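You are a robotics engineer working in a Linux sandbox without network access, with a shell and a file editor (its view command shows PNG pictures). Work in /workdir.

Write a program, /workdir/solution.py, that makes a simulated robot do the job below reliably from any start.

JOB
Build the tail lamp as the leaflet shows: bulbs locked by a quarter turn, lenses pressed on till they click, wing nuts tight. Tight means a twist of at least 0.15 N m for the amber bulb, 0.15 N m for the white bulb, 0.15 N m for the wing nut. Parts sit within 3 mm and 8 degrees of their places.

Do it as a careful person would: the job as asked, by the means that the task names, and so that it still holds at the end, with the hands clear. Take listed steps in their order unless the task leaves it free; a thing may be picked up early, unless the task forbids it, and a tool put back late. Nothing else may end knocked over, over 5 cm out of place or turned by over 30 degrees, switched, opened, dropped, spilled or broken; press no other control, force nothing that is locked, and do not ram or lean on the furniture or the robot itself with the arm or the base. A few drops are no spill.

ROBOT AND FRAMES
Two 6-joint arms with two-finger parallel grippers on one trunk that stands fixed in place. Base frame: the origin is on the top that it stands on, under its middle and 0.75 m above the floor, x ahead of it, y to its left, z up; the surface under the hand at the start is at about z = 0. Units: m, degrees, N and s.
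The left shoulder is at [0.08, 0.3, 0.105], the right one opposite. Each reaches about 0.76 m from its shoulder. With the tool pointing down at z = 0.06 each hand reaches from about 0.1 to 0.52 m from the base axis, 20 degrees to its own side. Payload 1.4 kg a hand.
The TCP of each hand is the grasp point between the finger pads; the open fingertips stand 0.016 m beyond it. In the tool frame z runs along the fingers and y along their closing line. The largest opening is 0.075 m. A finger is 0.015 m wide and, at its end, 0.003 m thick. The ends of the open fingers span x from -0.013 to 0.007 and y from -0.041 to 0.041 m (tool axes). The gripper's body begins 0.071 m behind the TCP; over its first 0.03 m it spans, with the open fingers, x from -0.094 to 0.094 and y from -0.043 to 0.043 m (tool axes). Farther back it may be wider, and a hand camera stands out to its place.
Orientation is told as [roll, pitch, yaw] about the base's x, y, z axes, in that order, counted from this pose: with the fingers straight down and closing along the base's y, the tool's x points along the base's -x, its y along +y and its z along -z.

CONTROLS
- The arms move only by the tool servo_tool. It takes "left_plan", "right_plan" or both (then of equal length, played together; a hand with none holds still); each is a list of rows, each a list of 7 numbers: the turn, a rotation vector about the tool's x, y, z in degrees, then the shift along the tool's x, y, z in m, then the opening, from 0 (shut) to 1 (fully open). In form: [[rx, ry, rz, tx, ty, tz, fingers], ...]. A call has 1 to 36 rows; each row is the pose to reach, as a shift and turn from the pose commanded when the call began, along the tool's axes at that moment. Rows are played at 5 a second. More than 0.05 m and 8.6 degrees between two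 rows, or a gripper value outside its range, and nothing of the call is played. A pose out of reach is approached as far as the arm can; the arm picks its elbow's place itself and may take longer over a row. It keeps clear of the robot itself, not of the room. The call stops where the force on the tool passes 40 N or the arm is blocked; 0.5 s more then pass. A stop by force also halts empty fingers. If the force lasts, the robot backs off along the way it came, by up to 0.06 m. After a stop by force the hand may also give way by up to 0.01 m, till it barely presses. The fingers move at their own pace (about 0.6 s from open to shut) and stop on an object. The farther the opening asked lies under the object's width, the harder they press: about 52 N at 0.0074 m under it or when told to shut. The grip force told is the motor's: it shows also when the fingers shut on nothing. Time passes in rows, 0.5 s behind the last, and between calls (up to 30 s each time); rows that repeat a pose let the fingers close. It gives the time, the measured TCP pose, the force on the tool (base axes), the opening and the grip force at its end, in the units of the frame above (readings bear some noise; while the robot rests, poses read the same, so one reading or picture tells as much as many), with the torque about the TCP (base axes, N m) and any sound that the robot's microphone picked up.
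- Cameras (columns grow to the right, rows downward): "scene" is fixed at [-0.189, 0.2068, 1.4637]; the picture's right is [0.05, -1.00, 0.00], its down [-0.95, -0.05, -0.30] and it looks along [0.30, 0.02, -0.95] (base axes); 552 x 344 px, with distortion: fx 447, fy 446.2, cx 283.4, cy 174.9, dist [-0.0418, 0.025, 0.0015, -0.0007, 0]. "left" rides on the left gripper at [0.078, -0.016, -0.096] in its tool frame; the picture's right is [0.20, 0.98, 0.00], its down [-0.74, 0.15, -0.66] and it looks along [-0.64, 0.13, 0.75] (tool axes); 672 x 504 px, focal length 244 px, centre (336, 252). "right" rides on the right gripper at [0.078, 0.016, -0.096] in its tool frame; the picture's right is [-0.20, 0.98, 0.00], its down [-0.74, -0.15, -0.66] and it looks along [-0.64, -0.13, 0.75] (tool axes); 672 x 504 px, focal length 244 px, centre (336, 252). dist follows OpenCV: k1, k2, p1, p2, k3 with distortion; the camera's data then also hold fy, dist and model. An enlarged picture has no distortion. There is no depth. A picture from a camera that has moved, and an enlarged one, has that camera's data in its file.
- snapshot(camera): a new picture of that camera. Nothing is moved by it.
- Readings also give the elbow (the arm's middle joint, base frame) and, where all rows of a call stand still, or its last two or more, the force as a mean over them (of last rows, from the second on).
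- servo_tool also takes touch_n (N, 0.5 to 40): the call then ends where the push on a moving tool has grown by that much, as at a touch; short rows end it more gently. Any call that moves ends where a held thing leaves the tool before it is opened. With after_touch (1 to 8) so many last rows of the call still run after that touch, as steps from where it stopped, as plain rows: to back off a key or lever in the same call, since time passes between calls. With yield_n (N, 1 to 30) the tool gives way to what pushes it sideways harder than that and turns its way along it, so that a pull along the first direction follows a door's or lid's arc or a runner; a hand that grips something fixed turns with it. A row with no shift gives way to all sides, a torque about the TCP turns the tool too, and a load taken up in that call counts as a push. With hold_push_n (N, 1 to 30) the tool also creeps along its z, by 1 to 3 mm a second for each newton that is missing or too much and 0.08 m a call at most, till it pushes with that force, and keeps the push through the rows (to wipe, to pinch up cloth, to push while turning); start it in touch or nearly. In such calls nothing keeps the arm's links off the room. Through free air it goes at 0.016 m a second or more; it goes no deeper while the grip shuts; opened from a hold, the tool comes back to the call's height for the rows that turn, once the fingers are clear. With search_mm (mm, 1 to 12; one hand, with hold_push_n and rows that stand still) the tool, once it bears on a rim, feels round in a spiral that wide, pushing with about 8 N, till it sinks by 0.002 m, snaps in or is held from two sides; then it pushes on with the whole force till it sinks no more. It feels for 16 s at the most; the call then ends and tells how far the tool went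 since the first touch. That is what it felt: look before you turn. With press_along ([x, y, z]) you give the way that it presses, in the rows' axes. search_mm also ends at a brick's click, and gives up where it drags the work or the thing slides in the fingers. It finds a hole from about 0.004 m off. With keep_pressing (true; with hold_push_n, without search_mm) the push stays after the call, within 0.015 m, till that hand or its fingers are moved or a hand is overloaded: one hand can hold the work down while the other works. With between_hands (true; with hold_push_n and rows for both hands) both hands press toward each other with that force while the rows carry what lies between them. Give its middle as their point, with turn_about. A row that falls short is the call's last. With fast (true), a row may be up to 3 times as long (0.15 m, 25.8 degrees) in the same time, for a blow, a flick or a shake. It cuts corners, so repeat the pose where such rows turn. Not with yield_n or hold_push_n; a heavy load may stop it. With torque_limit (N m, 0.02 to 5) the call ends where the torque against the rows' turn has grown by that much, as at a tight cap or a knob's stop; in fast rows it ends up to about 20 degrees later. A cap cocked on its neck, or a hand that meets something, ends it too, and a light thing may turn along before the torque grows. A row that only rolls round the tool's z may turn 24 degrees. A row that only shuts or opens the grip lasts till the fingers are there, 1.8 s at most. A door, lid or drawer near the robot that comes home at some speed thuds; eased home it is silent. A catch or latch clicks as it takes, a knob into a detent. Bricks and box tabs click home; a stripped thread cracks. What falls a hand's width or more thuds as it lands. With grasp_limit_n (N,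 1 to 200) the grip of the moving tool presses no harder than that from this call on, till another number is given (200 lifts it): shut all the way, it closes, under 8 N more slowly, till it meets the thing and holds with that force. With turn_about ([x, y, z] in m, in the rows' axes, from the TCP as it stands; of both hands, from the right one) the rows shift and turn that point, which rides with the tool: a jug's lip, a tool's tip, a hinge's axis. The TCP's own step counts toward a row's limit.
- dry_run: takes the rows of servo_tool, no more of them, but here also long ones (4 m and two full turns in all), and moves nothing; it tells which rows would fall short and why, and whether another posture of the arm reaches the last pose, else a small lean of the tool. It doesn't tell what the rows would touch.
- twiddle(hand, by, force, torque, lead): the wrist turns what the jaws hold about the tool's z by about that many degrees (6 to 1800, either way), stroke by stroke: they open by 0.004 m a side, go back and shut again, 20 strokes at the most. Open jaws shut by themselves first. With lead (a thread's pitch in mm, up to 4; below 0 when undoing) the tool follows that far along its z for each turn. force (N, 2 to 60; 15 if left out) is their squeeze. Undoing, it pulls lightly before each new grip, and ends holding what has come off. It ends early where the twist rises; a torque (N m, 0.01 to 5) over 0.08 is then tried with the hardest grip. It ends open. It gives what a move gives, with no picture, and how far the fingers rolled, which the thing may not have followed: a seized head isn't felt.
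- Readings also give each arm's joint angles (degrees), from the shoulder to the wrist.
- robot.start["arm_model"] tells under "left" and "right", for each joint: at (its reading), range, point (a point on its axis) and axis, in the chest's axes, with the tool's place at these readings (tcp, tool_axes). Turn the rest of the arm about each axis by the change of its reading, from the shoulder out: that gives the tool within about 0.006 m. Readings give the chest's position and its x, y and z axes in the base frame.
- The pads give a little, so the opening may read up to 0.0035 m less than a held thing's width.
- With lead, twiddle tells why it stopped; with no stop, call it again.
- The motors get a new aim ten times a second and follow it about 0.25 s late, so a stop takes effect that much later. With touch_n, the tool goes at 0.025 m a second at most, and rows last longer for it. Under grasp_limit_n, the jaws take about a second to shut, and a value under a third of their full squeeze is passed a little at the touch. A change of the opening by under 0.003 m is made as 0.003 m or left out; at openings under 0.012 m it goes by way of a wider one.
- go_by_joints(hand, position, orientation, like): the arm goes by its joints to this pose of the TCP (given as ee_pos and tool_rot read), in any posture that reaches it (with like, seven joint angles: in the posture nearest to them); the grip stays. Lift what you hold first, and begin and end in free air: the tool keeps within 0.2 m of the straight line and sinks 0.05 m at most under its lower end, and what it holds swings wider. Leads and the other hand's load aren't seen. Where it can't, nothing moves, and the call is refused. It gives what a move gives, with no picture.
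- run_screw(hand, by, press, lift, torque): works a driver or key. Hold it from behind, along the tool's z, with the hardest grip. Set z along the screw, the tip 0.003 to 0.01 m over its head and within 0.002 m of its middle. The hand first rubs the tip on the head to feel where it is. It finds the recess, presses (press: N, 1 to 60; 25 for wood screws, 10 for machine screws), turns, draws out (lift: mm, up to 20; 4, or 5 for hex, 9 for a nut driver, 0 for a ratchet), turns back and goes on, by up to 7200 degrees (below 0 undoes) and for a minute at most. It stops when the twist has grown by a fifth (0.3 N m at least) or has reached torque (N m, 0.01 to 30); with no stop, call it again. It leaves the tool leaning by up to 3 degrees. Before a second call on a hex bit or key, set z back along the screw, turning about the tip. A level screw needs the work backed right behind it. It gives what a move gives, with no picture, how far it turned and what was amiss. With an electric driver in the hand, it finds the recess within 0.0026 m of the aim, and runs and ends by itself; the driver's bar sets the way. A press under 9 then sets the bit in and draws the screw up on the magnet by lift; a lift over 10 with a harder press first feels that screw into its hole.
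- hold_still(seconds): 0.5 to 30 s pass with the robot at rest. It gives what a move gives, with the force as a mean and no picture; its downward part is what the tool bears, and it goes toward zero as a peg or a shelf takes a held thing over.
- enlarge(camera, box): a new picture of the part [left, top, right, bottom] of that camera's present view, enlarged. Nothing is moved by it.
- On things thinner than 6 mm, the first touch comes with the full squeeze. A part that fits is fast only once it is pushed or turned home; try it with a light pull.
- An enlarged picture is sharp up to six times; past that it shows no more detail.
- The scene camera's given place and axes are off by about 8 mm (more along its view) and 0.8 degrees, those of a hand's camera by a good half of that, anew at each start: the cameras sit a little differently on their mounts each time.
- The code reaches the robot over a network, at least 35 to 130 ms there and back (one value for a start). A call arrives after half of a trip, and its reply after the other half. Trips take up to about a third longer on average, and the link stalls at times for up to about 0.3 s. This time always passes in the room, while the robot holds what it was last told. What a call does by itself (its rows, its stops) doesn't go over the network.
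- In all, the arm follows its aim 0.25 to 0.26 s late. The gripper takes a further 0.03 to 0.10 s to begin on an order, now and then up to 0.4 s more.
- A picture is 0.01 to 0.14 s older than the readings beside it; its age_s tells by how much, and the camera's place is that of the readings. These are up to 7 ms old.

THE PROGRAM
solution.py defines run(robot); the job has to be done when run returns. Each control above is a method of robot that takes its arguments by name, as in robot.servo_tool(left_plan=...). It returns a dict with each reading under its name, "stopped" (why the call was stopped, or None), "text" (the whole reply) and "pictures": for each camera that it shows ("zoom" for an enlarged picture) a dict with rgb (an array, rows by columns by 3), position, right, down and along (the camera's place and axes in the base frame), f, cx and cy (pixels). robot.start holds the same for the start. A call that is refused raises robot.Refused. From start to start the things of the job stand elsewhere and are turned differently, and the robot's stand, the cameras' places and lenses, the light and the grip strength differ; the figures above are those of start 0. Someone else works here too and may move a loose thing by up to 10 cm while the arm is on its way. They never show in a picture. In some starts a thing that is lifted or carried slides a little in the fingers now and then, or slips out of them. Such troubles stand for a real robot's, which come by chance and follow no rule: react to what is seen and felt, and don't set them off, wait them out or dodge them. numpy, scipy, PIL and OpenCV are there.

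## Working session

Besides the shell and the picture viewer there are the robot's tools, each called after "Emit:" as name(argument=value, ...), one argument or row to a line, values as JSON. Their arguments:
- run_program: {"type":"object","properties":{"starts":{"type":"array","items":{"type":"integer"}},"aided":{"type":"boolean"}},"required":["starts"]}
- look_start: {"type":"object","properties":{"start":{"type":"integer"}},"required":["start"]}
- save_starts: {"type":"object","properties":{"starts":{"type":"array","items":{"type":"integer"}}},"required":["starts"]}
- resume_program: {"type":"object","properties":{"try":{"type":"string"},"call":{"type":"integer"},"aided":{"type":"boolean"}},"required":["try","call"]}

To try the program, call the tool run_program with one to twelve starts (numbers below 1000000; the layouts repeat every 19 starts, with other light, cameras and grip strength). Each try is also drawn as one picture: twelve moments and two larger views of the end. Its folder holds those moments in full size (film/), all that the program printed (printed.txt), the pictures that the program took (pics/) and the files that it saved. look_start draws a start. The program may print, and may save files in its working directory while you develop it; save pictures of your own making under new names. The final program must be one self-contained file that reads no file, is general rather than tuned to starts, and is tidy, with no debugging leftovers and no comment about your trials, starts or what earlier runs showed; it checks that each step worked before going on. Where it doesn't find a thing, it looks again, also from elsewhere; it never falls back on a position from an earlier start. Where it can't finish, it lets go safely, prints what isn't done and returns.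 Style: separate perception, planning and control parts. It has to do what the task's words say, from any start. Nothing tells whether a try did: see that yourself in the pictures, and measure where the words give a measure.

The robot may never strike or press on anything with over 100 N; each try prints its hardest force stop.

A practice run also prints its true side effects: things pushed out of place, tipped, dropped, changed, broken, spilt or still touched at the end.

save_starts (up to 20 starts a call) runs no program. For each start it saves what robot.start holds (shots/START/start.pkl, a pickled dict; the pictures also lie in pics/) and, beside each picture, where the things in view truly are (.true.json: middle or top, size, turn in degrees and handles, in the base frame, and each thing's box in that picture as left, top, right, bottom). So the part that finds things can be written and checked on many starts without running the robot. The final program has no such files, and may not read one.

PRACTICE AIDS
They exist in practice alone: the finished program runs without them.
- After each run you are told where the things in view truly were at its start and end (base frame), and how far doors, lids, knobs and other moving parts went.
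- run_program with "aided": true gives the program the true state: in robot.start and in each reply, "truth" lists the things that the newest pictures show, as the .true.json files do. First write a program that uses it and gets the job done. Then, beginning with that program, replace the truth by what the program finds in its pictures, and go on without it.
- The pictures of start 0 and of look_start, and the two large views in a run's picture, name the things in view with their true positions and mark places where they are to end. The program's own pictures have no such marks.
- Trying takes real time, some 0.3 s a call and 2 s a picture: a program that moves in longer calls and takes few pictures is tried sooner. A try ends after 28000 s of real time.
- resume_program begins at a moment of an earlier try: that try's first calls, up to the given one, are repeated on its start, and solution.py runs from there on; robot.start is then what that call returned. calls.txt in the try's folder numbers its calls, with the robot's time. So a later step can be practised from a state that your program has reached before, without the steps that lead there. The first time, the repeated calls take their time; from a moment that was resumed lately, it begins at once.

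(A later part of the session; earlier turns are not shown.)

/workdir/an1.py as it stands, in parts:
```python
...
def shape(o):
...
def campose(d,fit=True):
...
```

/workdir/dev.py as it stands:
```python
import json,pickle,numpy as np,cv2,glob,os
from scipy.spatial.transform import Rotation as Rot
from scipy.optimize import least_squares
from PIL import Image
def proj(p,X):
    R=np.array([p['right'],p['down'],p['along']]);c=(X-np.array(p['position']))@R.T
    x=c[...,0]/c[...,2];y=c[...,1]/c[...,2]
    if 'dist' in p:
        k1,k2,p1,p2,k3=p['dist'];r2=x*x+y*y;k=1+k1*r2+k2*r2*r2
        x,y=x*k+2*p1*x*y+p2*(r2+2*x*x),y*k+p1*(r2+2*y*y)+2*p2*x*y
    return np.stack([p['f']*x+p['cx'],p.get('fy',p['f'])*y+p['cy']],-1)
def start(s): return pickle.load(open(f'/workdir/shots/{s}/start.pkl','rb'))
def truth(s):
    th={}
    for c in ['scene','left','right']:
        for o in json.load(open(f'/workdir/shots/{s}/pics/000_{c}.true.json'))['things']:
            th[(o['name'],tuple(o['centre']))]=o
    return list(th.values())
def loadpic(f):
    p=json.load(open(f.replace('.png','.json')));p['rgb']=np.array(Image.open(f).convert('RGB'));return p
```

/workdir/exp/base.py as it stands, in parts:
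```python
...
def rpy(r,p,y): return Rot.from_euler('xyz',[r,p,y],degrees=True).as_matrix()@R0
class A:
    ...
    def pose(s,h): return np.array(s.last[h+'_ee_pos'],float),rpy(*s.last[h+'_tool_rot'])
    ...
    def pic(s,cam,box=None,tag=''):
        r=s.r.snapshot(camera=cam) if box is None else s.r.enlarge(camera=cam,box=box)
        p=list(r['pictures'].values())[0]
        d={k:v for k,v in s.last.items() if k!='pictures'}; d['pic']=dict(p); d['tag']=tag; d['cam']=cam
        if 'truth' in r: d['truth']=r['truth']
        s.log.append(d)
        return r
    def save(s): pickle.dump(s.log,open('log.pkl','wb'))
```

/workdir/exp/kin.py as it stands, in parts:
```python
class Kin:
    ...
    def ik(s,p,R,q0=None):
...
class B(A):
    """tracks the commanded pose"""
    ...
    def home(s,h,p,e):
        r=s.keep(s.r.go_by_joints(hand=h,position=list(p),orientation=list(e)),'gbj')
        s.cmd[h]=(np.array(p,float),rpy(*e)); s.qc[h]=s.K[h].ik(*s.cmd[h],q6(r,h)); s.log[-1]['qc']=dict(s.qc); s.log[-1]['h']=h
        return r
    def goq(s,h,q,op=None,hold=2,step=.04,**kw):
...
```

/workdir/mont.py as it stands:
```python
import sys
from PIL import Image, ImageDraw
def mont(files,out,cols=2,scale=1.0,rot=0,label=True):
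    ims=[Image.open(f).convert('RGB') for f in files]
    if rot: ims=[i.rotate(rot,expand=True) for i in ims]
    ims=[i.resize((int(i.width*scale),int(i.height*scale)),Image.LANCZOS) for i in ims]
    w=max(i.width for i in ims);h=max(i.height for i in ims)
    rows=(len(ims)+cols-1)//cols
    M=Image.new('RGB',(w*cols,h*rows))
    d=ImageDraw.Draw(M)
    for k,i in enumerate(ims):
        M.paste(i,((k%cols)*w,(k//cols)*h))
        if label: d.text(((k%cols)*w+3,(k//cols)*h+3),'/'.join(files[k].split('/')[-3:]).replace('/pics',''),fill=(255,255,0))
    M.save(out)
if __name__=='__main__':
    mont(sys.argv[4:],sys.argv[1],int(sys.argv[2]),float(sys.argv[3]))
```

```bash
cd /workdir; cat > exp/e3.py <<'E'
def run(robot):
    a=B(robot)
    a.home('left',[.30,.3,.15],[0,0,0]); a.home('right',[.30,-.3,.15],[0,0,0])
    KL,KR=a.K['left'],a.K['right']
    a.goq('right',KR.ik(np.array([.28,-.12,.18]),rpy(35,0,0)@Rot.from_euler('z',-90,degrees=True).as_matrix()))
    def look(tag):
        c=a.pic('right')['pictures']['right']
        p,R=a.pose('left'); x=p-R[:,2]*.07
        v=(x-c['position'])@np.array([c['right'],c['down'],c['along']]).T
        u=v[:2]/v[2]*244+[336,252]
        c=robot.start['pictures']['scene']
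        v=(x-c['position'])@np.array([c['right'],c['down'],c['along']]).T
        u=v[:2]/v[2]*c['f']+[c['cx'],c['cy']]
        a.pic('scene',[int(u[0]-90),int(u[1]-70),int(u[0]+90),int(u[1]+70)])
    a.goq('right',KR.ik(np.array([.30,-.15,.15]),rpy(25,0,0)@Rot.from_euler('z',-90,degrees=True).as_matrix()))
    for y in (0,-45,-90,45,70):
        a.goq('left',KL.ik(np.array([.3,.18,.13]),rpy(0,0,y)))
        look(y)
    for op in (1,.7,.4,.2,0):
        a.goq('left',a.qc['left'],op=op,hold=4)
        a.pic('left'); a.pic('left',[236,170,436,320])
    look(0)
    a.save()
E
cat exp/base.py exp/kin.py exp/e3.py > solution.py; cat > an2.py <<'E'
from an1 import *
d=start(0);p=d['pictures']['left']
t=json.load(open('shots/0/pics/000_left.true.json'))['things']
r,n,R,c=campose(dict(pic=p,truth=t));print(n,np.degrees(r.x[:3]),r.x[3:],r.fun)
p2=dict(p,position=c,right=R[:,0],down=R[:,1],along=R[:,2])
z=loadpic('runs/002_start0/pics/007_zoom.png');z2=loadpic('runs/002_start0/pics/006_zoom.png')
ims=[]
for pp,h in((z,.012),(z2,.03),(p2,.012),(p2,.04)):
    res=.0005
    xs=np.arange(0.41,.26,-res);ys=np.arange(0.48,.12,-res)
    X=np.stack(list(np.meshgrid(xs,ys,indexing='ij'))+[h+np.zeros((len(xs),len(ys)))],-1)
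    uv=proj(pp,X).astype(np.float32);im=cv2.remap(pp['rgb'],uv[...,0],uv[...,1],cv2.INTER_LINEAR)
    ims.append(im)
Image.fromarray(np.vstack([np.hstack(ims[:2]),np.hstack(ims[2:])])).save('tmp/a.png')
E
python3 an2.py
```

```text
2 [-3.81656655 -0.37038636  0.08792977] [-0.00579953  0.01504329  0.00445156] [-0.33099625  0.02320338  0.34547496 -0.1135061   4.28516958  0.36264462
 -0.20767824 -2.8952246  -0.66611652 -0.06464462  0.01534664 -0.28997659
  0.75216433  0.22257798]
```

Emit:
run_program(
  starts=[12],
)

```text
start 12: the program ran to its end; ended at 29 s after 36 calls; force stops 0; side effects: none; picture: runs/005_start12/film.png
truly, at the start (base frame, m): lens seal middle [0.455, 0.195, 0.014], turned -90.0 degrees; reflector middle [0.221, 0.251, 0.007], turned 155.0 degrees; reflector middle [0.387, 0.481, 0.007], turned 69.0 degrees; reflector middle [0.145, 0.06, 0.007], turned -150.0 degrees; wire guard middle [0.471, -0.115, 0.032], turned -89.0 degrees; amber bulb middle [0.274, 0.375, 0.027], turned -90.0 degrees; white bulb middle [0.329, 0.242, 0.011], turned -41.0 degrees; white bulb middle [0.341, 0.328, 0.011], turned 106.0 degrees; amber lens middle [0.057, -0.126, 0.026], turned -135.0 degrees; red lens middle [0.272, -0.268, 0.026], turned -14.0 degrees; white lens middle [0.327, -0.17, 0.026], turned -91.0 degrees; wing nut middle [0.236, 0.136, 0.007], turned 109.0 degrees; wing nut middle [0.217, -0.044, 0.007], turned 168.0 degrees; slider block middle [0.42, -0.445, 0.009], turned -90.0 degrees; slider block middle [0.36, -0.445, 0.009], turned -90.0 degrees; cross pin middle [0.281, -0.445, 0.015], turned -90.0 degrees
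truly, at the end (base frame, m): lens seal middle [0.455, 0.195, 0.014], turned -90.0 degrees; reflector middle [0.221, 0.251, 0.007], turned 155.0 degrees; reflector middle [0.387, 0.481, 0.007], turned 69.0 degrees; reflector middle [0.145, 0.06, 0.007], turned -150.0 degrees; wire guard middle [0.471, -0.115, 0.032], turned -89.0 degrees; amber bulb middle [0.274, 0.375, 0.027], turned -90.0 degrees; white bulb middle [0.329, 0.242, 0.011], turned -41.0 degrees; white bulb middle [0.341, 0.328, 0.011], turned 106.0 degrees; amber lens middle [0.057, -0.126, 0.026], turned -135.0 degrees; red lens middle [0.272, -0.268, 0.026], turned -14.0 degrees; white lens middle [0.327, -0.17, 0.026], turned -91.0 degrees; wing nut middle [0.236, 0.136, 0.007], turned 109.0 degrees; wing nut middle [0.217, -0.044, 0.007], turned 168.0 degrees; tail lamp leaflet middle [0.609, 0.137, 0.133], turned -88.0 degrees; cross pin middle [0.281, -0.445, 0.015], turned -90.0 degrees; slider block middle [0.36, -0.445, 0.009], turned -90.0 degrees
```

View /workdir/tmp/a.png

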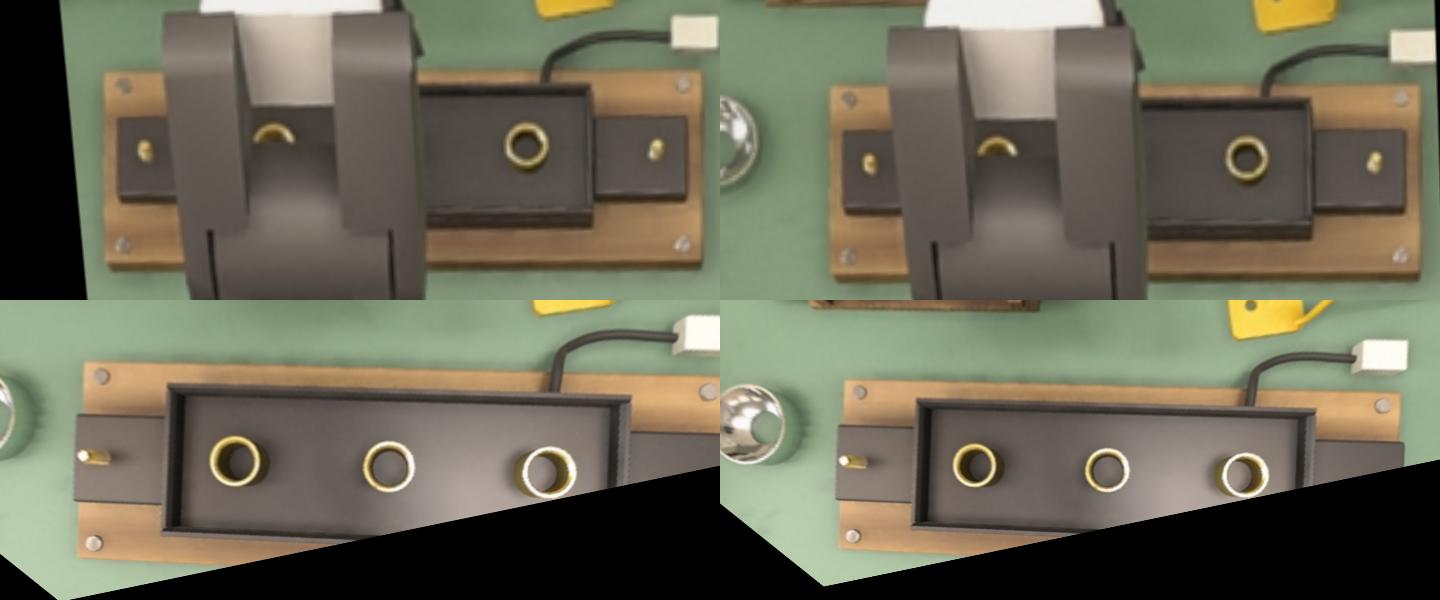

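```bash
cd /workdir; P=runs/005_start12/pics; ls $P | grep png | tr '\n' ' '; python3 mont.py tmp/a.png 3 0.8 $(ls $P/*_right.png | sed -n '2p;4p;6p') $(ls $P/*_zoom.png | sed -n '1p;3p;5p')
```

```text
000_left.png 000_right.png 000_scene.png 007_right.png 008_zoom.png 011_right.png 012_zoom.png 014_right.png 015_zoom.png 018_right.png 019_zoom.png 021_right.png 022_zoom.png 024_left.png 025_zoom.png 028_left.png 029_zoom.png 031_left.png 032_zoom.png 034_left.png 035_zoom.png 038_left.png 039_zoom.png 040_right.png 041_zoom.png 
```

View /workdir/tmp/a.png

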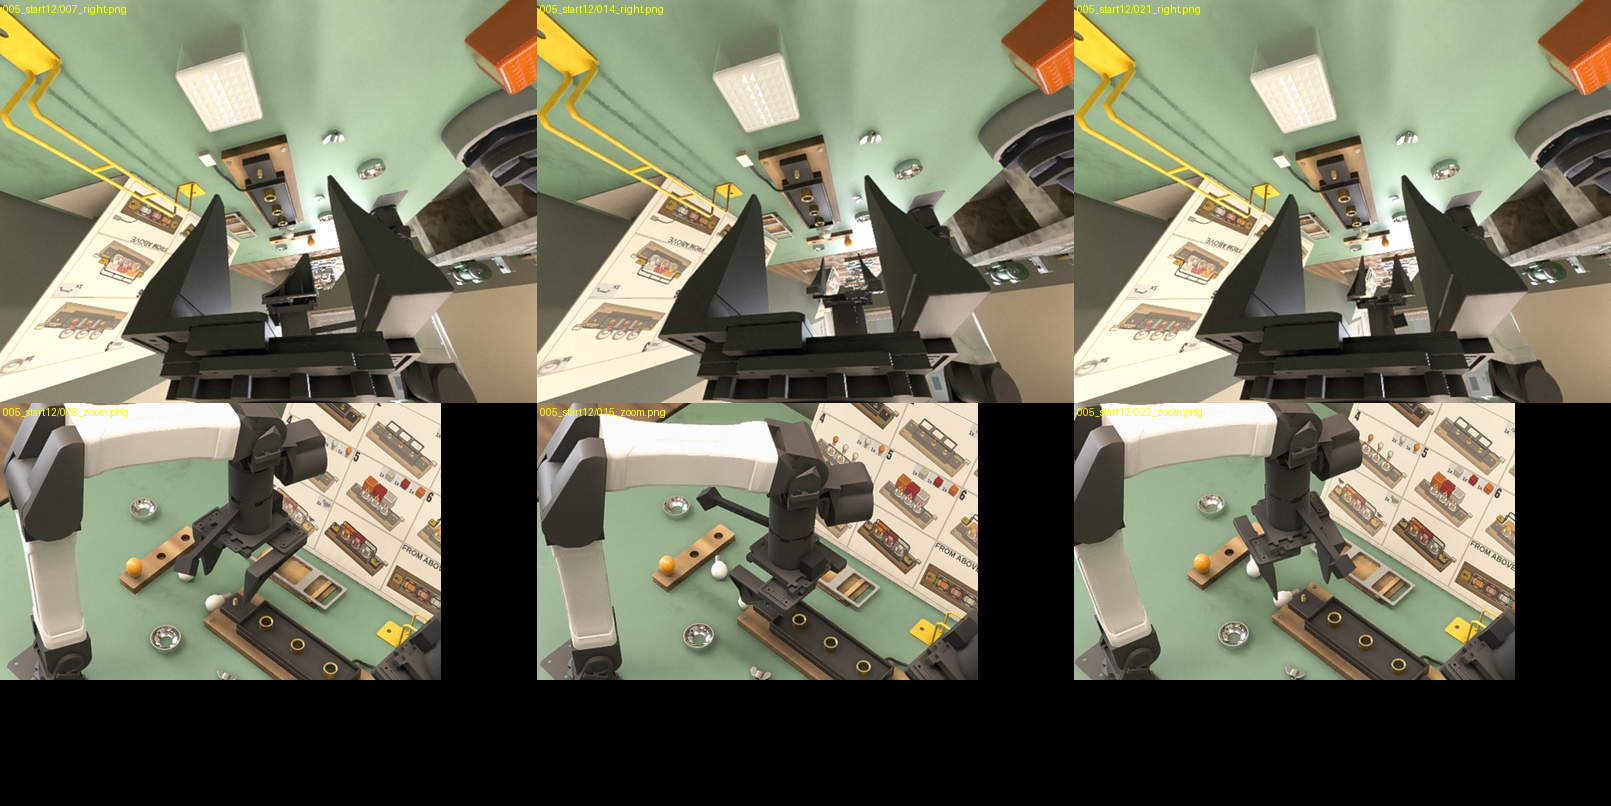

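```bash
cd /workdir; cat > exp/e3.py <<'E'
def run(robot):
    a=B(robot)
    a.home('left',[.30,.3,.15],[0,0,0]); a.home('right',[.30,-.3,.15],[0,0,0])
    KL,KR=a.K['left'],a.K['right']
    def look(tag):
        c=a.pic('right')['pictures']['right']
        p,R=a.pose('left')
        for x,w in ((p-R[:,2]*.08-R[:,0]*.02,130),(p-R[:,2]*.02,56)):
            v=(x-c['position'])@np.array([c['right'],c['down'],c['along']]).T
            u=v[:2]/v[2]*244+[336,252]
            a.pic('right',[int(u[0]-w),int(max(0,u[1]-w*.75)),int(u[0]+w),int(u[1]+w*.75)])
    a.goq('right',KR.ik(np.array([.30,-.12,.22]),rpy(70,0,0)@Rot.from_euler('z',-90,degrees=True).as_matrix()))
    for y,op in ((0,1),(-90,1),(-90,0),(0,0),(80,1)):
        a.goq('left',KL.ik(np.array([.3,.10,.11]),rpy(0,0,y)),op=op,hold=4)
        look(y)
    a.save()
E
cat exp/base.py exp/kin.py exp/e3.py > solution.py
```

```text
(no output)
```

Emit:
run_program(
  starts=[12],
)

```text
start 12: the program ran to its end; ended at 22 s after 23 calls; force stops 0; side effects: none; picture: runs/006_start12/film.png
truly, at the start (base frame, m): lens seal middle [0.455, 0.195, 0.014], turned -90.0 degrees; reflector middle [0.221, 0.251, 0.007], turned 155.0 degrees; reflector middle [0.387, 0.481, 0.007], turned 69.0 degrees; reflector middle [0.145, 0.06, 0.007], turned -150.0 degrees; wire guard middle [0.471, -0.115, 0.032], turned -89.0 degrees; amber bulb middle [0.274, 0.375, 0.027], turned -90.0 degrees; white bulb middle [0.329, 0.242, 0.011], turned -41.0 degrees; white bulb middle [0.341, 0.328, 0.011], turned 106.0 degrees; amber lens middle [0.057, -0.126, 0.026], turned -135.0 degrees; red lens middle [0.272, -0.268, 0.026], turned -14.0 degrees; white lens middle [0.327, -0.17, 0.026],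 turned -91.0 degrees; wing nut middle [0.236, 0.136, 0.007], turned 109.0 degrees; wing nut middle [0.217, -0.044, 0.007], turned 168.0 degrees; slider block middle [0.42, -0.445, 0.009], turned -90.0 degrees; slider block middle [0.36, -0.445, 0.009], turned -90.0 degrees; cross pin middle [0.281, -0.445, 0.015], turned -90.0 degrees
truly, at the end (base frame, m): lens seal middle [0.455, 0.195, 0.014], turned -90.0 degrees; reflector middle [0.221, 0.251, 0.007], turned 155.0 degrees; reflector middle [0.387, 0.481, 0.007], turned 69.0 degrees; reflector middle [0.145, 0.06, 0.007], turned -150.0 degrees; wire guard middle [0.471, -0.115, 0.032], turned -89.0 degrees; amber bulb middle [0.274, 0.375, 0.027], turned -90.0 degrees; white bulb middle [0.329, 0.242, 0.011], turned -41.0 degrees; white bulb middle [0.341, 0.328, 0.011], turned 106.0 degrees; amber lens middle [0.057, -0.126, 0.026], turned -135.0 degrees; red lens middle [0.272, -0.268, 0.026], turned -14.0 degrees; white lens middle [0.327, -0.17, 0.026], turned -91.0 degrees; wing nut middle [0.236, 0.136, 0.007], turned 109.0 degrees; wing nut middle [0.217, -0.044, 0.007], turned 168.0 degrees; tail lamp leaflet middle [0.609, 0.137, 0.133], turned -88.0 degrees; cross pin middle [0.281, -0.445, 0.015], turned -90.0 degrees; slider block middle [0.36, -0.445, 0.009], turned -90.0 degrees
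```

```bash
cd /workdir; P=$(ls -d runs/* | tail -1)/pics; python3 - <<E
from mont import mont
import glob
f=sorted(glob.glob('$P/*zoom.png'))
mont([f[i] for i in (0,2,8,1,3,5)],'tmp/a.png',3,.85,rot=180)
E
```

```text
(no output)
```

View /workdir/tmp/a.png

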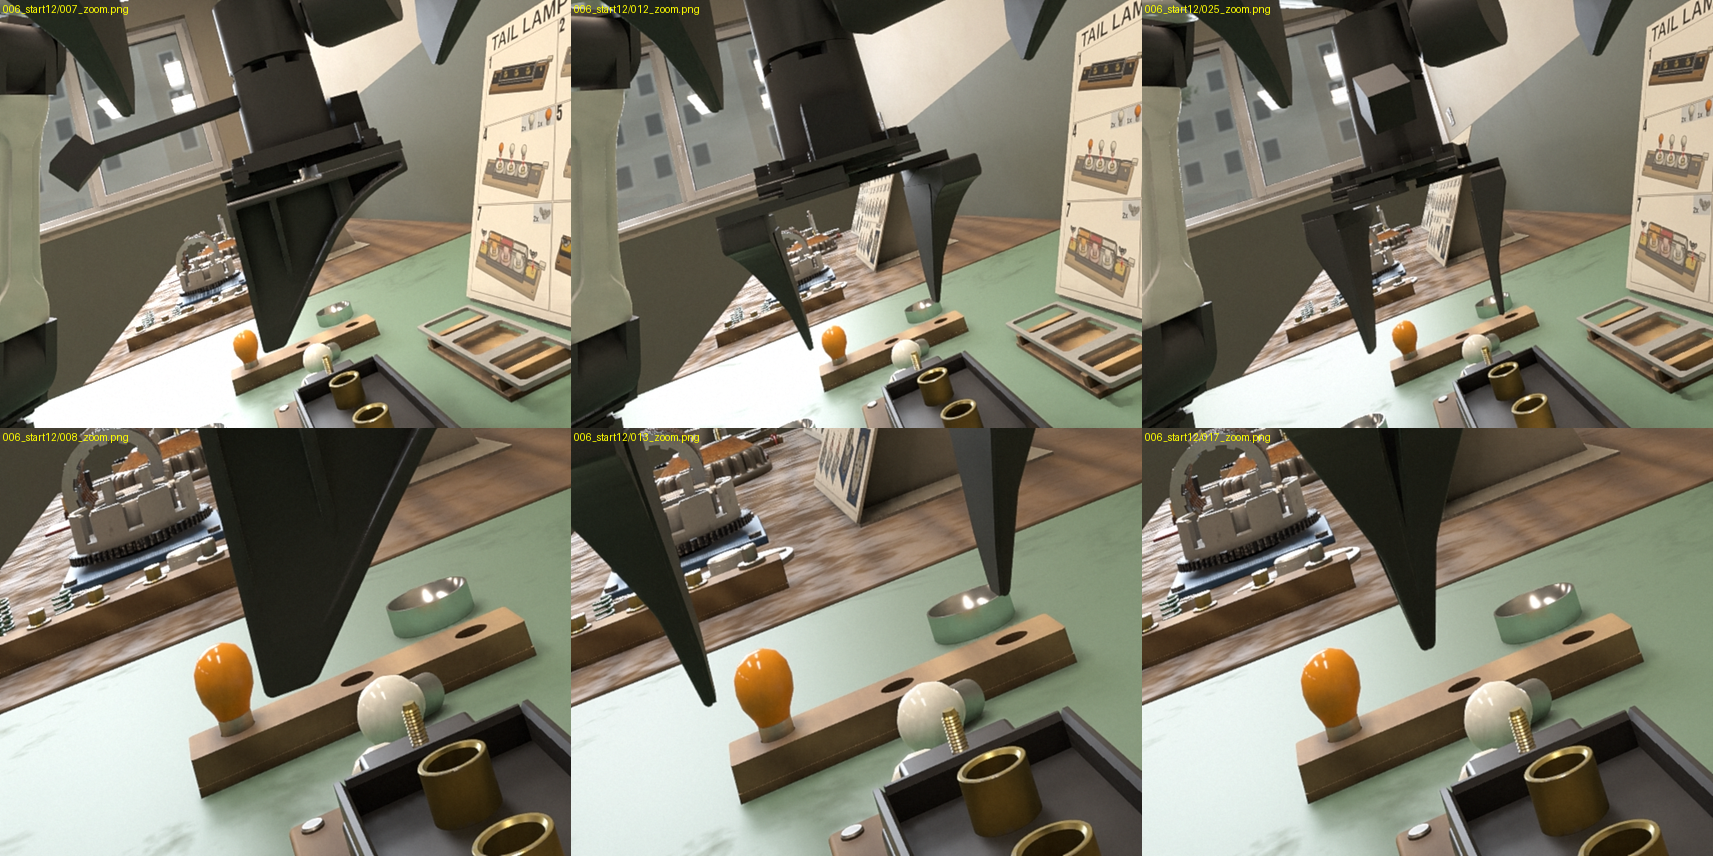

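```bash
cd /workdir; cat > eng.py <<'E'
import numpy as np, cv2
from scipy.spatial.transform import Rotation as Rot
def pose(p=(0,0,0),R=None):
    T=np.eye(4);T[:3,3]=p
    if R is not None:T[:3,:3]=R
    return T
def rot(v): return cv2.Rodrigues(np.asarray(v,float))[0]
def inv(T): return pose(-T[:3,:3].T@T[:3,3],T[:3,:3].T)
def app(T,P): return P@T[:3,:3].T+T[:3,3]
def box(hx,hy,z0,z1,x=0,y=0,r=0):
    if r==0: c=np.array([[-hx,-hy],[hx,-hy],[hx,hy],[-hx,hy]])
    else:
        c=np.array([[sx*(hx-r+r*np.cos(a)),sy*(hy-r+r*np.sin(a))] for sx in(-1,1) for sy in(-1,1) for a in np.radians([0,30,60,90])])
    return np.array([[x+a,y+b,z] for z in(z0,z1) for a,b in c])
def lathe(prof,x=0,y=0,n=32):
    a=np.arange(n)*2*np.pi/n
    return np.vstack([np.c_[x+r*np.cos(a),y+r*np.sin(a),np.full(n,z)] for r,z in prof])
COL=dict(table=(125,160,125),wood=(175,130,85),dark=(72,66,66),brass=(125,100,40),yellow=(235,190,50),white=(230,225,210),
 amber=(230,125,25),red=(160,25,25),seal=(175,172,165),steel=(170,170,160),finger=(58,56,54))
def feat(rgb):
    l=np.log(np.asarray(rgb,np.float32)+12)
    return np.stack([2*(l[...,0]-l[...,1]),l[...,2]-l[...,1],.35*l[...,1]],-1)
NAMES=list(COL)+['none'];FE=np.vstack([feat(np.array(list(COL.values()))),np.zeros(3)]);ID={n:i for i,n in enumerate(NAMES)}
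class View:
    def __init__(s,p):
        s.rgb=p['rgb'];s.f=p['f'];s.c=np.array([p['cx'],p['cy']],float)-.5
        s.T=pose(p['position'],Rot.from_matrix(np.array([p['right'],p['down'],p['along']]).T).as_matrix())
        s.img=s.rgb.astype(np.float32);s.F=feat(s.img);s.mask=None
    def px(s,V): return V[:,:2]/np.maximum(V[:,2:],.005)*s.f+s.c
def outline(view,V,parts,step=6,margin=2.):
    """V: camera frame vertices; parts: (slice, material, layer, use)"""
    H,W=view.rgb.shape[:2];uv=view.px(V)
    lab=np.full((H,W),len(parts),np.uint8);hulls={}
    for k in sorted(range(len(parts)),key=lambda k:(parts[k][2],-np.linalg.norm(V[parts[k][0]].mean(0)))):
        sl=parts[k][0]
        if V[sl,2].min()<.01: continue
        h=cv2.convexHull(uv[sl].astype(np.float32),returnPoints=False)[:,0]+sl.start
        cv2.fillConvexPoly(lab,np.round(uv[h]*16).astype(np.int32),k,shift=4);hulls[k]=h
    mats=np.array([ID[p[1]] for p in parts]+[ID['table'],ID['none']])
    if view.mask is not None: lab[view.mask]=len(parts)+1
    out=[]
    for k,h in hulls.items():
        if not parts[k][3]: continue
        j=np.roll(h,-1);d=uv[j]-uv[h];L=np.linalg.norm(d,axis=1);cum=np.r_[0,np.cumsum(L)]
        s=np.arange(step/2,cum[-1],step);e=np.searchsorted(cum,s)-1;t=(s-cum[e])/L[e]
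        p=uv[h[e]]+t[:,None]*d[e];n=np.c_[d[e,1],-d[e,0]]/L[e,None]
        za,zb=V[h[e],2],V[j[e],2];t=t*za/(t*za+(1-t)*zb)
        ok=(p>margin+2).all(1)&(p<[W-margin-3,H-margin-3]).all(1)
        p,n,e,t=p[ok],n[ok],e[ok],t[ok]
        look=lambda q:lab[np.round(q[:,1]).astype(int),np.round(q[:,0]).astype(int)]
        a,b=look(p-margin*n),look(p+margin*n)
        ok=(mats[a]==mats[k])&(mats[b]!=mats[k])&(mats[b]!=ID['none'])
        lay=np.array([q[2] for q in parts]+[-1,99]);ok&=lay[b]<=lay[k]
        out.append(np.c_[h[e],j[e],t,p,n,mats[a],mats[b],np.full(len(e),k)][ok])
    o=np.vstack(out) if out else np.zeros((0,10))
    return dict(i=o[:,0].astype(int),j=o[:,1].astype(int),t=o[:,2:3],p=o[:,3:5],n=o[:,5:7],a=o[:,7].astype(int),b=o[:,8].astype(int),k=o[:,9].astype(int))
def profiles(view,o,reach,w=2):
    s=np.arange(-reach-w,reach+w+1);q=(o['p'][:,None]+s[None,:,None]*o['n'][:,None]).astype(np.float32)
    g=lambda im:cv2.remap(im,q[...,0],q[...,1],cv2.INTER_LINEAR,borderMode=cv2.BORDER_REPLICATE)
    u=FE[o['b']]-FE[o['a']];m=np.linalg.norm(u,axis=1);f=np.einsum('nsc,nc->ns',g(view.F),u/m[:,None]**2)
    n=2*reach+1
    D=sum(f[:,w+k:w+k+n]-f[:,w-k:w-k+n] for k in range(1,w+1))/w
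    I=g(view.img);G=np.linalg.norm(I[:,w+1:w+1+n]-I[:,w-1:w-1+n],axis=2)
    return np.clip(D,0,1),G
def peaks(D,G,reach,at=None,sig=None):
    s=np.arange(-reach,reach+1);at=np.zeros(len(D)) if at is None else at
    S=D*G**.5*np.exp(-.5*((s[None]-at[:,None])/(sig or reach))**2);k=np.clip(S.argmax(1),2,len(s)-3);r=np.arange(len(D))
    k=k+np.stack([G[r,k-1],G[r,k],G[r,k+1]],1).argmax(1)-1
    a,b,c=G[r,k-1],G[r,k],G[r,k+1];off=np.clip(.5*(a-c)/np.minimum(a-2*b+c,-1e-3),-1,1)
    return s[k]+off,np.clip(D[r,k]*2.5,0,1)*(D[r,k]>.15)
def disp(view,o,V): return ((view.px(V[o['i']]*(1-o['t'])+V[o['j']]*o['t'])-o['p'])*o['n']).sum(1)
def jac(view,o,fun,x,eps=1e-5):
    d0=disp(view,o,fun(x));return np.stack([(disp(view,o,fun(x+eps*e))-d0)/eps for e in np.eye(len(x))],1)
def search(D,J,reach,x0,sig,rng):
    mu=-x0.copy()*0;C=np.diag(sig**2);r=np.arange(len(D))
    for it,blur in enumerate((4,3,2,1.5,1,1)):
        Ds=cv2.GaussianBlur(D,(0,0),sigmaX=blur*reach/30+.3,sigmaY=1e-3)
        X=rng.multivariate_normal(mu,C,1500 if it==0 else 400);k=np.round(X@J.T).astype(int)+reach
        sc=(Ds[r,np.clip(k,0,2*reach)]*((k>=0)&(k<=2*reach))).sum(1)
        top=X[np.argsort(-sc)[:25]];mu=top.mean(0);C=np.cov(top.T)*1.5+np.diag(sig**2)*1e-4
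    return top[0]
def fit(view,fun,parts,sig,reach=(30,12,5,4,4),x=None):
    x=np.zeros(len(sig)) if x is None else x.copy();rng=np.random.default_rng(0)
    for r in reach:
        o=outline(view,fun(x),parts,step=8 if r>8 else 4)
        if len(o['i'])<10: return x,None,0
        D,G=profiles(view,o,r);J=jac(view,o,fun,x)
        if r>8: x=x+search(D,J,r,x,sig*r/reach[0],rng);continue
        d,w=peaks(D,G,r);dx=np.zeros(len(x))
        for c in (2,1.2,.7,.7):
            W=w/(1+((d-J@dx)/c)**2)**2/.5**2;A=(J.T*W)@J+np.diag(1/sig**2)
            dx=np.linalg.solve(A,(J.T*W)@d-x/sig**2)
        x=x+dx
    e=d-J@dx
    return x,A,dict(o=o,e=e,w=w,d=d,good=np.mean((w>.3)&(abs(e)<1)))
def assemble(solids):
    parts=[];k=0
    for v,m,l,u in solids: parts.append((slice(k,k+len(v)),m,l,u));k+=len(v)
    return np.vstack([s[0] for s in solids]),parts
def draw(view,info,sc=2):
    im=cv2.resize(view.rgb,None,fx=sc,fy=sc,interpolation=cv2.INTER_CUBIC)
    if info:
        for p,n,d,e,w in zip(info['o']['p'],info['o']['n'],info['d'],info['e'],info['w']):
            q=(p+n*(d-e)+.5)*sc-.5
            cv2.circle(im,(int(q[0]*4),int(q[1]*4)),4,(0,0,255) if w>.3 and abs(e)<1 else (255,0,0),-1,shift=2)
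    return im
E
cat > an3.py <<'E'
from dev import *
from eng import *
import sys
S0=dict(hx=-.12,hy=-.095,bx=.0475,by=.15,bz=.012,tx=.032,ty=.096,tz=.046,fl=.034,lx=.033,lz=.036,ex=.021,ey=.142,ez=.034,sp=.0625,sr=.0105,sz=.048,dy=.127,dz=.048,dr=.003)
def housing(S):
    s=[(box(S['bx'],S['by'],0,S['bz']),'wood',0,1),(box(S['ex'],S['ey'],S['bz'],S['ez']),'dark',1,1),(box(S['lx'],S['ty'],S['bz'],S['lz']),'dark',1,1),(box(S['tx'],S['ty'],S['bz'],S['tz']),'dark',1,1)]
    s+=[(lathe([(S['sr'],S['fl']),(S['sr'],S['sz'])],0,k*S['sp']),'brass',2,1) for k in(-1,0,1)]
    s+=[(lathe([(S['dr'],S['ez']),(S['dr'],S['dz'])],0,k*S['dy'],12),'brass',2,1) for k in(-1,1)]
    return s
def world(S,tr):
    seal=[o for o in tr if o['name']=='lens seal'][0];a=np.radians(seal['yaw']+90)
    Ts=pose([*seal['centre'][:2],0],rot([0,0,a]));T=Ts@pose([S['hx'],S['hy'],0])
    s=[(app(T,v),m,l,u) for v,m,l,u in housing(S)]
    s+=[(app(Ts,box(.036,.065,0,.012)),'none',0,0),(app(Ts,box(.028,.09,.012,.015,r=.004)),'seal',1,1)]
    for o in tr:
        T=pose([*o['centre'][:2],0],rot([0,0,np.radians(o['yaw'])]))
        if o['name'].endswith(' lens'): s.append((app(T,box(.028,.028,0,.052,r=.003)),o['name'].split()[0],3,o['name']!='white lens'))
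    return assemble(s)
def load(run):
    L=pickle.load(open(f'runs/{run}/log.pkl','rb'));tr=truth(int(run.split('start')[1]));VS=[]
    for h in('left','right'):
        ds=[d for d in L if 'pic' in d and d['cam']==h]
        m=np.percentile([d['pic']['rgb'].max(2) for d in ds],75,axis=0)<115;m[:190]=0
        m=cv2.dilate(cv2.morphologyEx(m.astype(np.uint8),cv2.MORPH_CLOSE,np.ones((25,25))),np.ones((11,11)))>0
        for d in ds:
            v=View(d['pic']);v.mask=m;v.d=d;v.h=h;VS.append(v)
    return VS,tr,L
def camT(v,x): return pose(v.T[:3,3]+x[3:],rot(x[:3])@v.T[:3,:3])
SIG=np.array([.04]*3+[.008]*3)
if __name__=='__main__':
    VS,tr,L=load('004_start1');S=dict(S0);keys=list(S)
    V,parts=world(S,tr)
    for v in VS: v.x,A,v.info=fit(v,lambda x:app(inv(camT(v,x)),V),parts,SIG,reach=(40,20,10,5,4))
    for it in range(8):
        V,parts=world(S,tr);Vs=[world({**S,k:S[k]+1e-5},tr)[0] for k in keys]
        HH=np.eye(len(keys))/.003**2;bb=np.zeros(len(keys));keep=[]
        for v in VS:
            f=lambda x:app(inv(camT(v,x)),V)
            if it in(2,4): v.x,A,v.info=fit(v,f,parts,SIG,reach=(40,20,10,5,4))
            v.x,A,v.info=fit(v,f,parts,SIG,reach=(6,4),x=v.x)
            if not v.info or v.info['good']<.3: continue
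            o=outline(v,f(v.x),parts,4);r=6 if it<5 else 4;d,w=peaks(*profiles(v,o,r),r);J=jac(v,o,f,v.x);Ti=inv(camT(v,v.x));d0=disp(v,o,f(v.x))
            Js=np.stack([(disp(v,o,app(Ti,W))-d0)/1e-5 for W in Vs],1);W=w/(1+(d/(2 if it<5 else 1))**2)*4
            A=(J.T*W)@J+np.diag(1/SIG**2);Bm=(J.T*W)@Js;Ai=np.linalg.inv(A)
            HH+=(Js.T*W)@Js-Bm.T@Ai@Bm;bb+=(Js.T*W)@d-Bm.T@Ai@((J.T*W)@d-v.x/SIG**2)
        ds=np.linalg.solve(HH,bb)
        for k,e in zip(keys,ds): S[k]+=e
        if it%2: print({k:round(float(S[k])*1e3,1) for k in keys},np.round(np.percentile([v.info['good'] if v.info else 0 for v in VS],[10,50,90]),2))
    pickle.dump(S,open('tmp/S.pkl','wb'))
    Image.fromarray(np.vstack([np.hstack([draw(VS[i],VS[i].info,1.3)[:420] for i in r]) for r in((1,4),(5,24),(23,30))])).save('tmp/a.png')
E
time python3 an3.py
```

```text
{'hx': -122.6, 'hy': -98.8, 'bx': 47.9, 'by': 152.3, 'bz': 17.0, 'tx': 32.1, 'ty': 96.4, 'tz': 44.7, 'fl': 32.0, 'lx': 32.2, 'lz': 44.0, 'ex': 19.4, 'ey': 144.0, 'ez': 33.8, 'sp': 63.6, 'sr': 9.3, 'sz': 45.0, 'dy': 129.0, 'dz': 46.0, 'dr': 2.6} [0.41 0.5  0.63]
{'hx': -123.1, 'hy': -100.9, 'bx': 48.6, 'by': 153.8, 'bz': 18.5, 'tx': 32.8, 'ty': 96.8, 'tz': 43.5, 'fl': 32.1, 'lx': 32.8, 'lz': 43.4, 'ex': 19.7, 'ey': 145.5, 'ez': 33.0, 'sp': 64.1, 'sr': 9.4, 'sz': 44.6, 'dy': 129.9, 'dz': 46.0, 'dr': 2.6} [0.64 0.76 0.84]
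{'hx': -123.6, 'hy': -102.0, 'bx': 48.8, 'by': 154.2, 'bz': 18.6, 'tx': 33.0, 'ty': 97.0, 'tz': 43.2, 'fl': 32.3, 'lx': 33.0, 'lz': 43.2, 'ex': 19.9, 'ey': 145.9, 'ez': 32.8, 'sp': 64.2, 'sr': 9.4, 'sz': 44.6, 'dy': 130.1, 'dz': 46.0, 'dr': 2.7} [0.65 0.79 0.84]
{'hx': -124.0, 'hy': -102.4, 'bx': 48.9, 'by': 154.3, 'bz': 18.5, 'tx': 33.0, 'ty': 97.1, 'tz': 43.2, 'fl': 32.4, 'lx': 33.0, 'lz': 43.2, 'ex': 20.0, 'ey': 146.0, 'ez': 32.7, 'sp': 64.2, 'sr': 9.5, 'sz': 44.5, 'dy': 130.1, 'dz': 45.9, 'dr': 2.7} [0.65 0.8  0.84]
real	0m13.232s
user	0m19.663s
sys	0m0.559s
```

View /workdir/tmp/a.png

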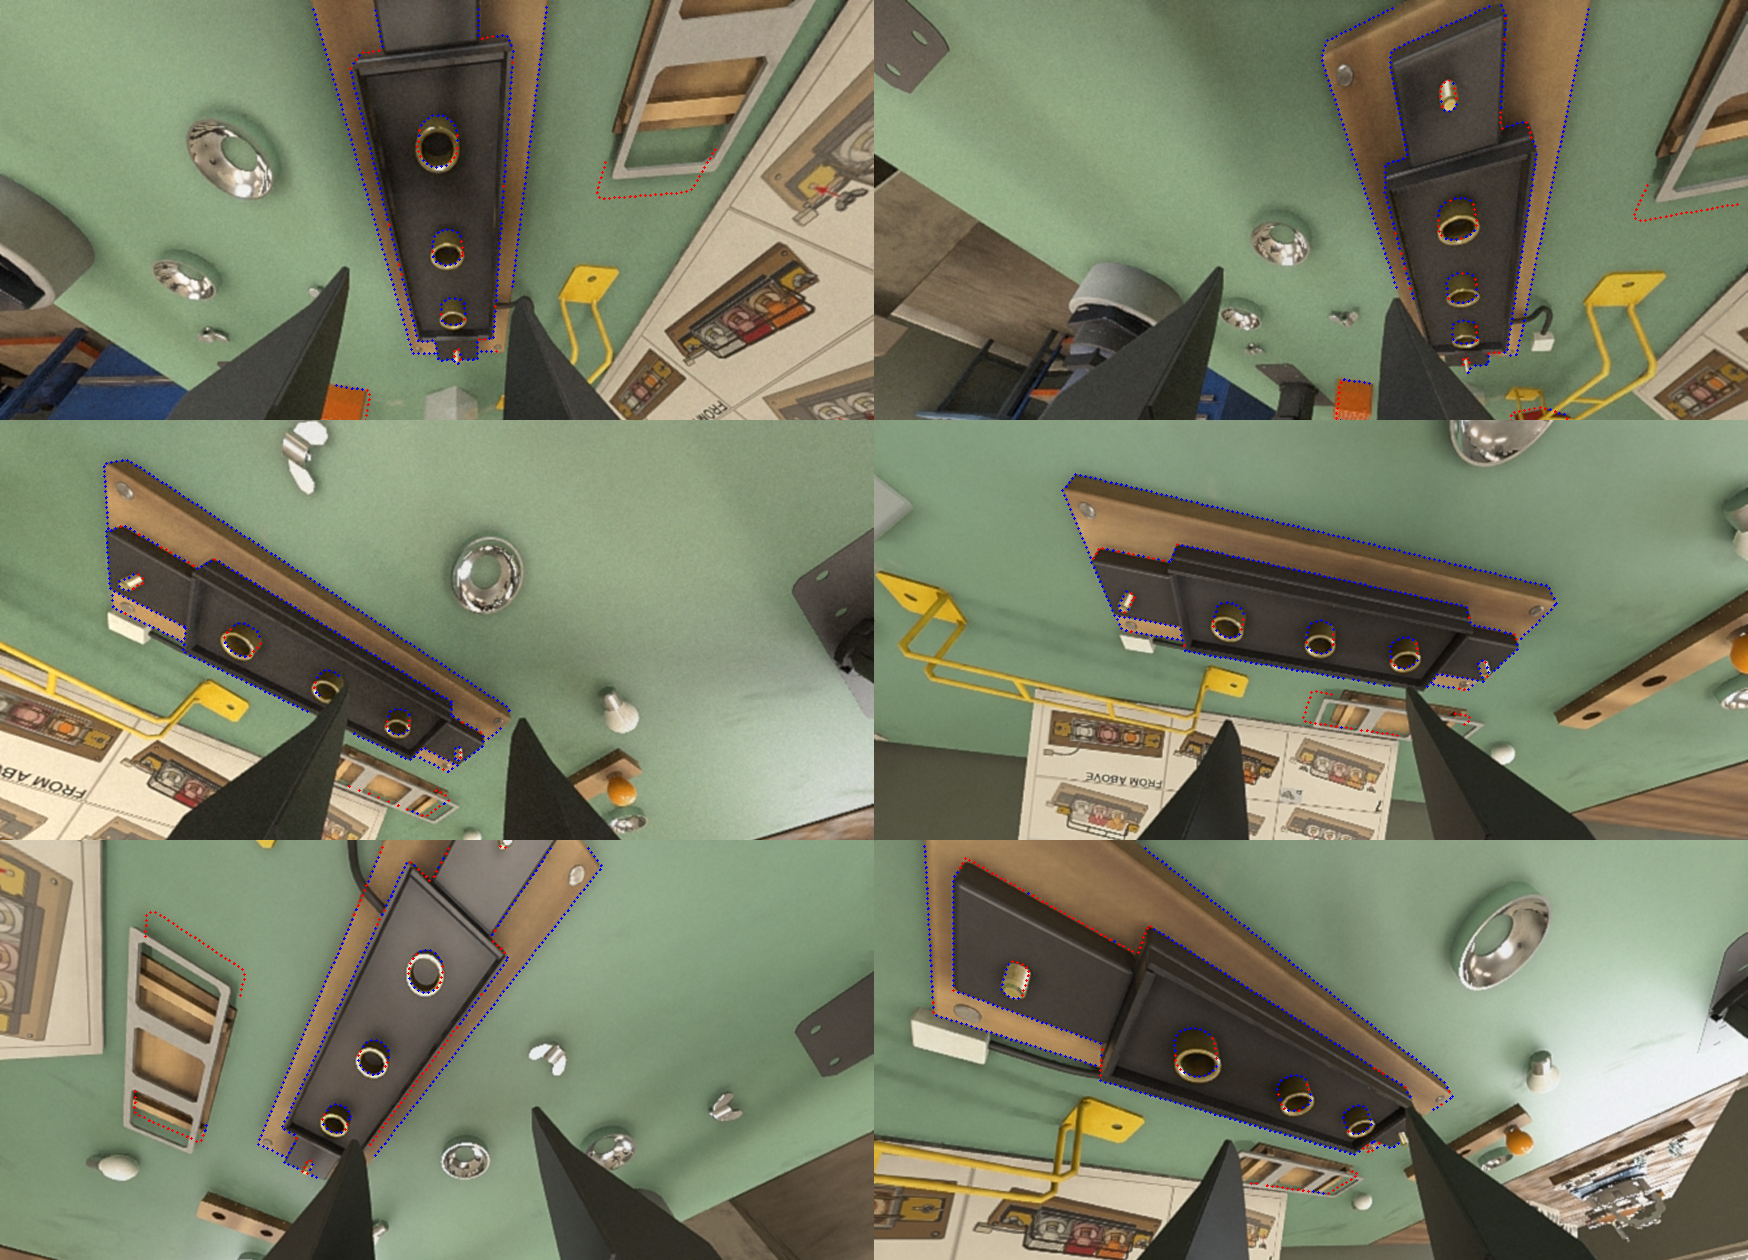

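```bash
cd /workdir; sed -i "s/^S0=.*/S0=dict(hx=-.127,hy=-.114,bx=.048,by=.152,bz=.018,tx=.0325,ty=.096,tz=.043,fl=.032,lx=.033,lz=.036,ex=.02,ey=.144,ez=.033,sp=.063,sr=.0098,sz=.0445,dy=.128,dz=.046,dr=.003)/" an3.py
python3 - <<'E'
import re
s=open('/workdir/an3.py').read()
s=s.replace("        if o['name'].endswith(' lens')","        if o['name']=='reflector': s.append((app(T,lathe([(.023,.0135),(.023,.014)])),'white',3,1))\n        if o['name'].endswith(' lens')")
s=s.replace("range(8)","range(14)").replace("it in(2,4)","it in(2,4,6)").replace("it<5","it<8").replace("if it%2:","if it%4==1:")
open('/workdir/an3.py','w').write(s)
E
time python3 an3.py
```

```text
{'hx': -125.5, 'hy': -115.0, 'bx': 47.5, 'by': 149.7, 'bz': 17.6, 'tx': 32.0, 'ty': 94.2, 'tz': 41.6, 'fl': 31.0, 'lx': 32.0, 'lz': 41.4, 'ex': 19.3, 'ey': 141.7, 'ez': 31.5, 'sp': 62.3, 'sr': 9.2, 'sz': 42.9, 'dy': 126.3, 'dz': 44.3, 'dr': 2.5} [0.69 0.76 0.8 ]
{'hx': -125.2, 'hy': -115.2, 'bx': 47.4, 'by': 149.3, 'bz': 17.6, 'tx': 32.0, 'ty': 93.9, 'tz': 41.4, 'fl': 30.8, 'lx': 32.0, 'lz': 41.4, 'ex': 19.3, 'ey': 141.3, 'ez': 31.4, 'sp': 62.2, 'sr': 9.1, 'sz': 42.9, 'dy': 126.0, 'dz': 44.1, 'dr': 2.5} [0.71 0.84 0.88]
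{'hx': -125.2, 'hy': -115.2, 'bx': 47.4, 'by': 149.3, 'bz': 17.6, 'tx': 32.0, 'ty': 94.0, 'tz': 41.4, 'fl': 30.9, 'lx': 32.0, 'lz': 41.4, 'ex': 19.4, 'ey': 141.3, 'ez': 31.3, 'sp': 62.2, 'sr': 9.2, 'sz': 42.8, 'dy': 126.0, 'dz': 44.2, 'dr': 2.6} [0.71 0.84 0.88]
{'hx': -125.2, 'hy': -115.2, 'bx': 47.4, 'by': 149.3, 'bz': 17.6, 'tx': 32.0, 'ty': 94.0, 'tz': 41.4, 'fl': 31.1, 'lx': 32.0, 'lz': 41.4, 'ex': 19.4, 'ey': 141.3, 'ez': 31.3, 'sp': 62.2, 'sr': 9.3, 'sz': 42.6, 'dy': 126.0, 'dz': 44.2, 'dr': 2.6} [0.73 0.85 0.88]
real	0m21.025s
user	0m31.396s
sys	0m0.563s
```

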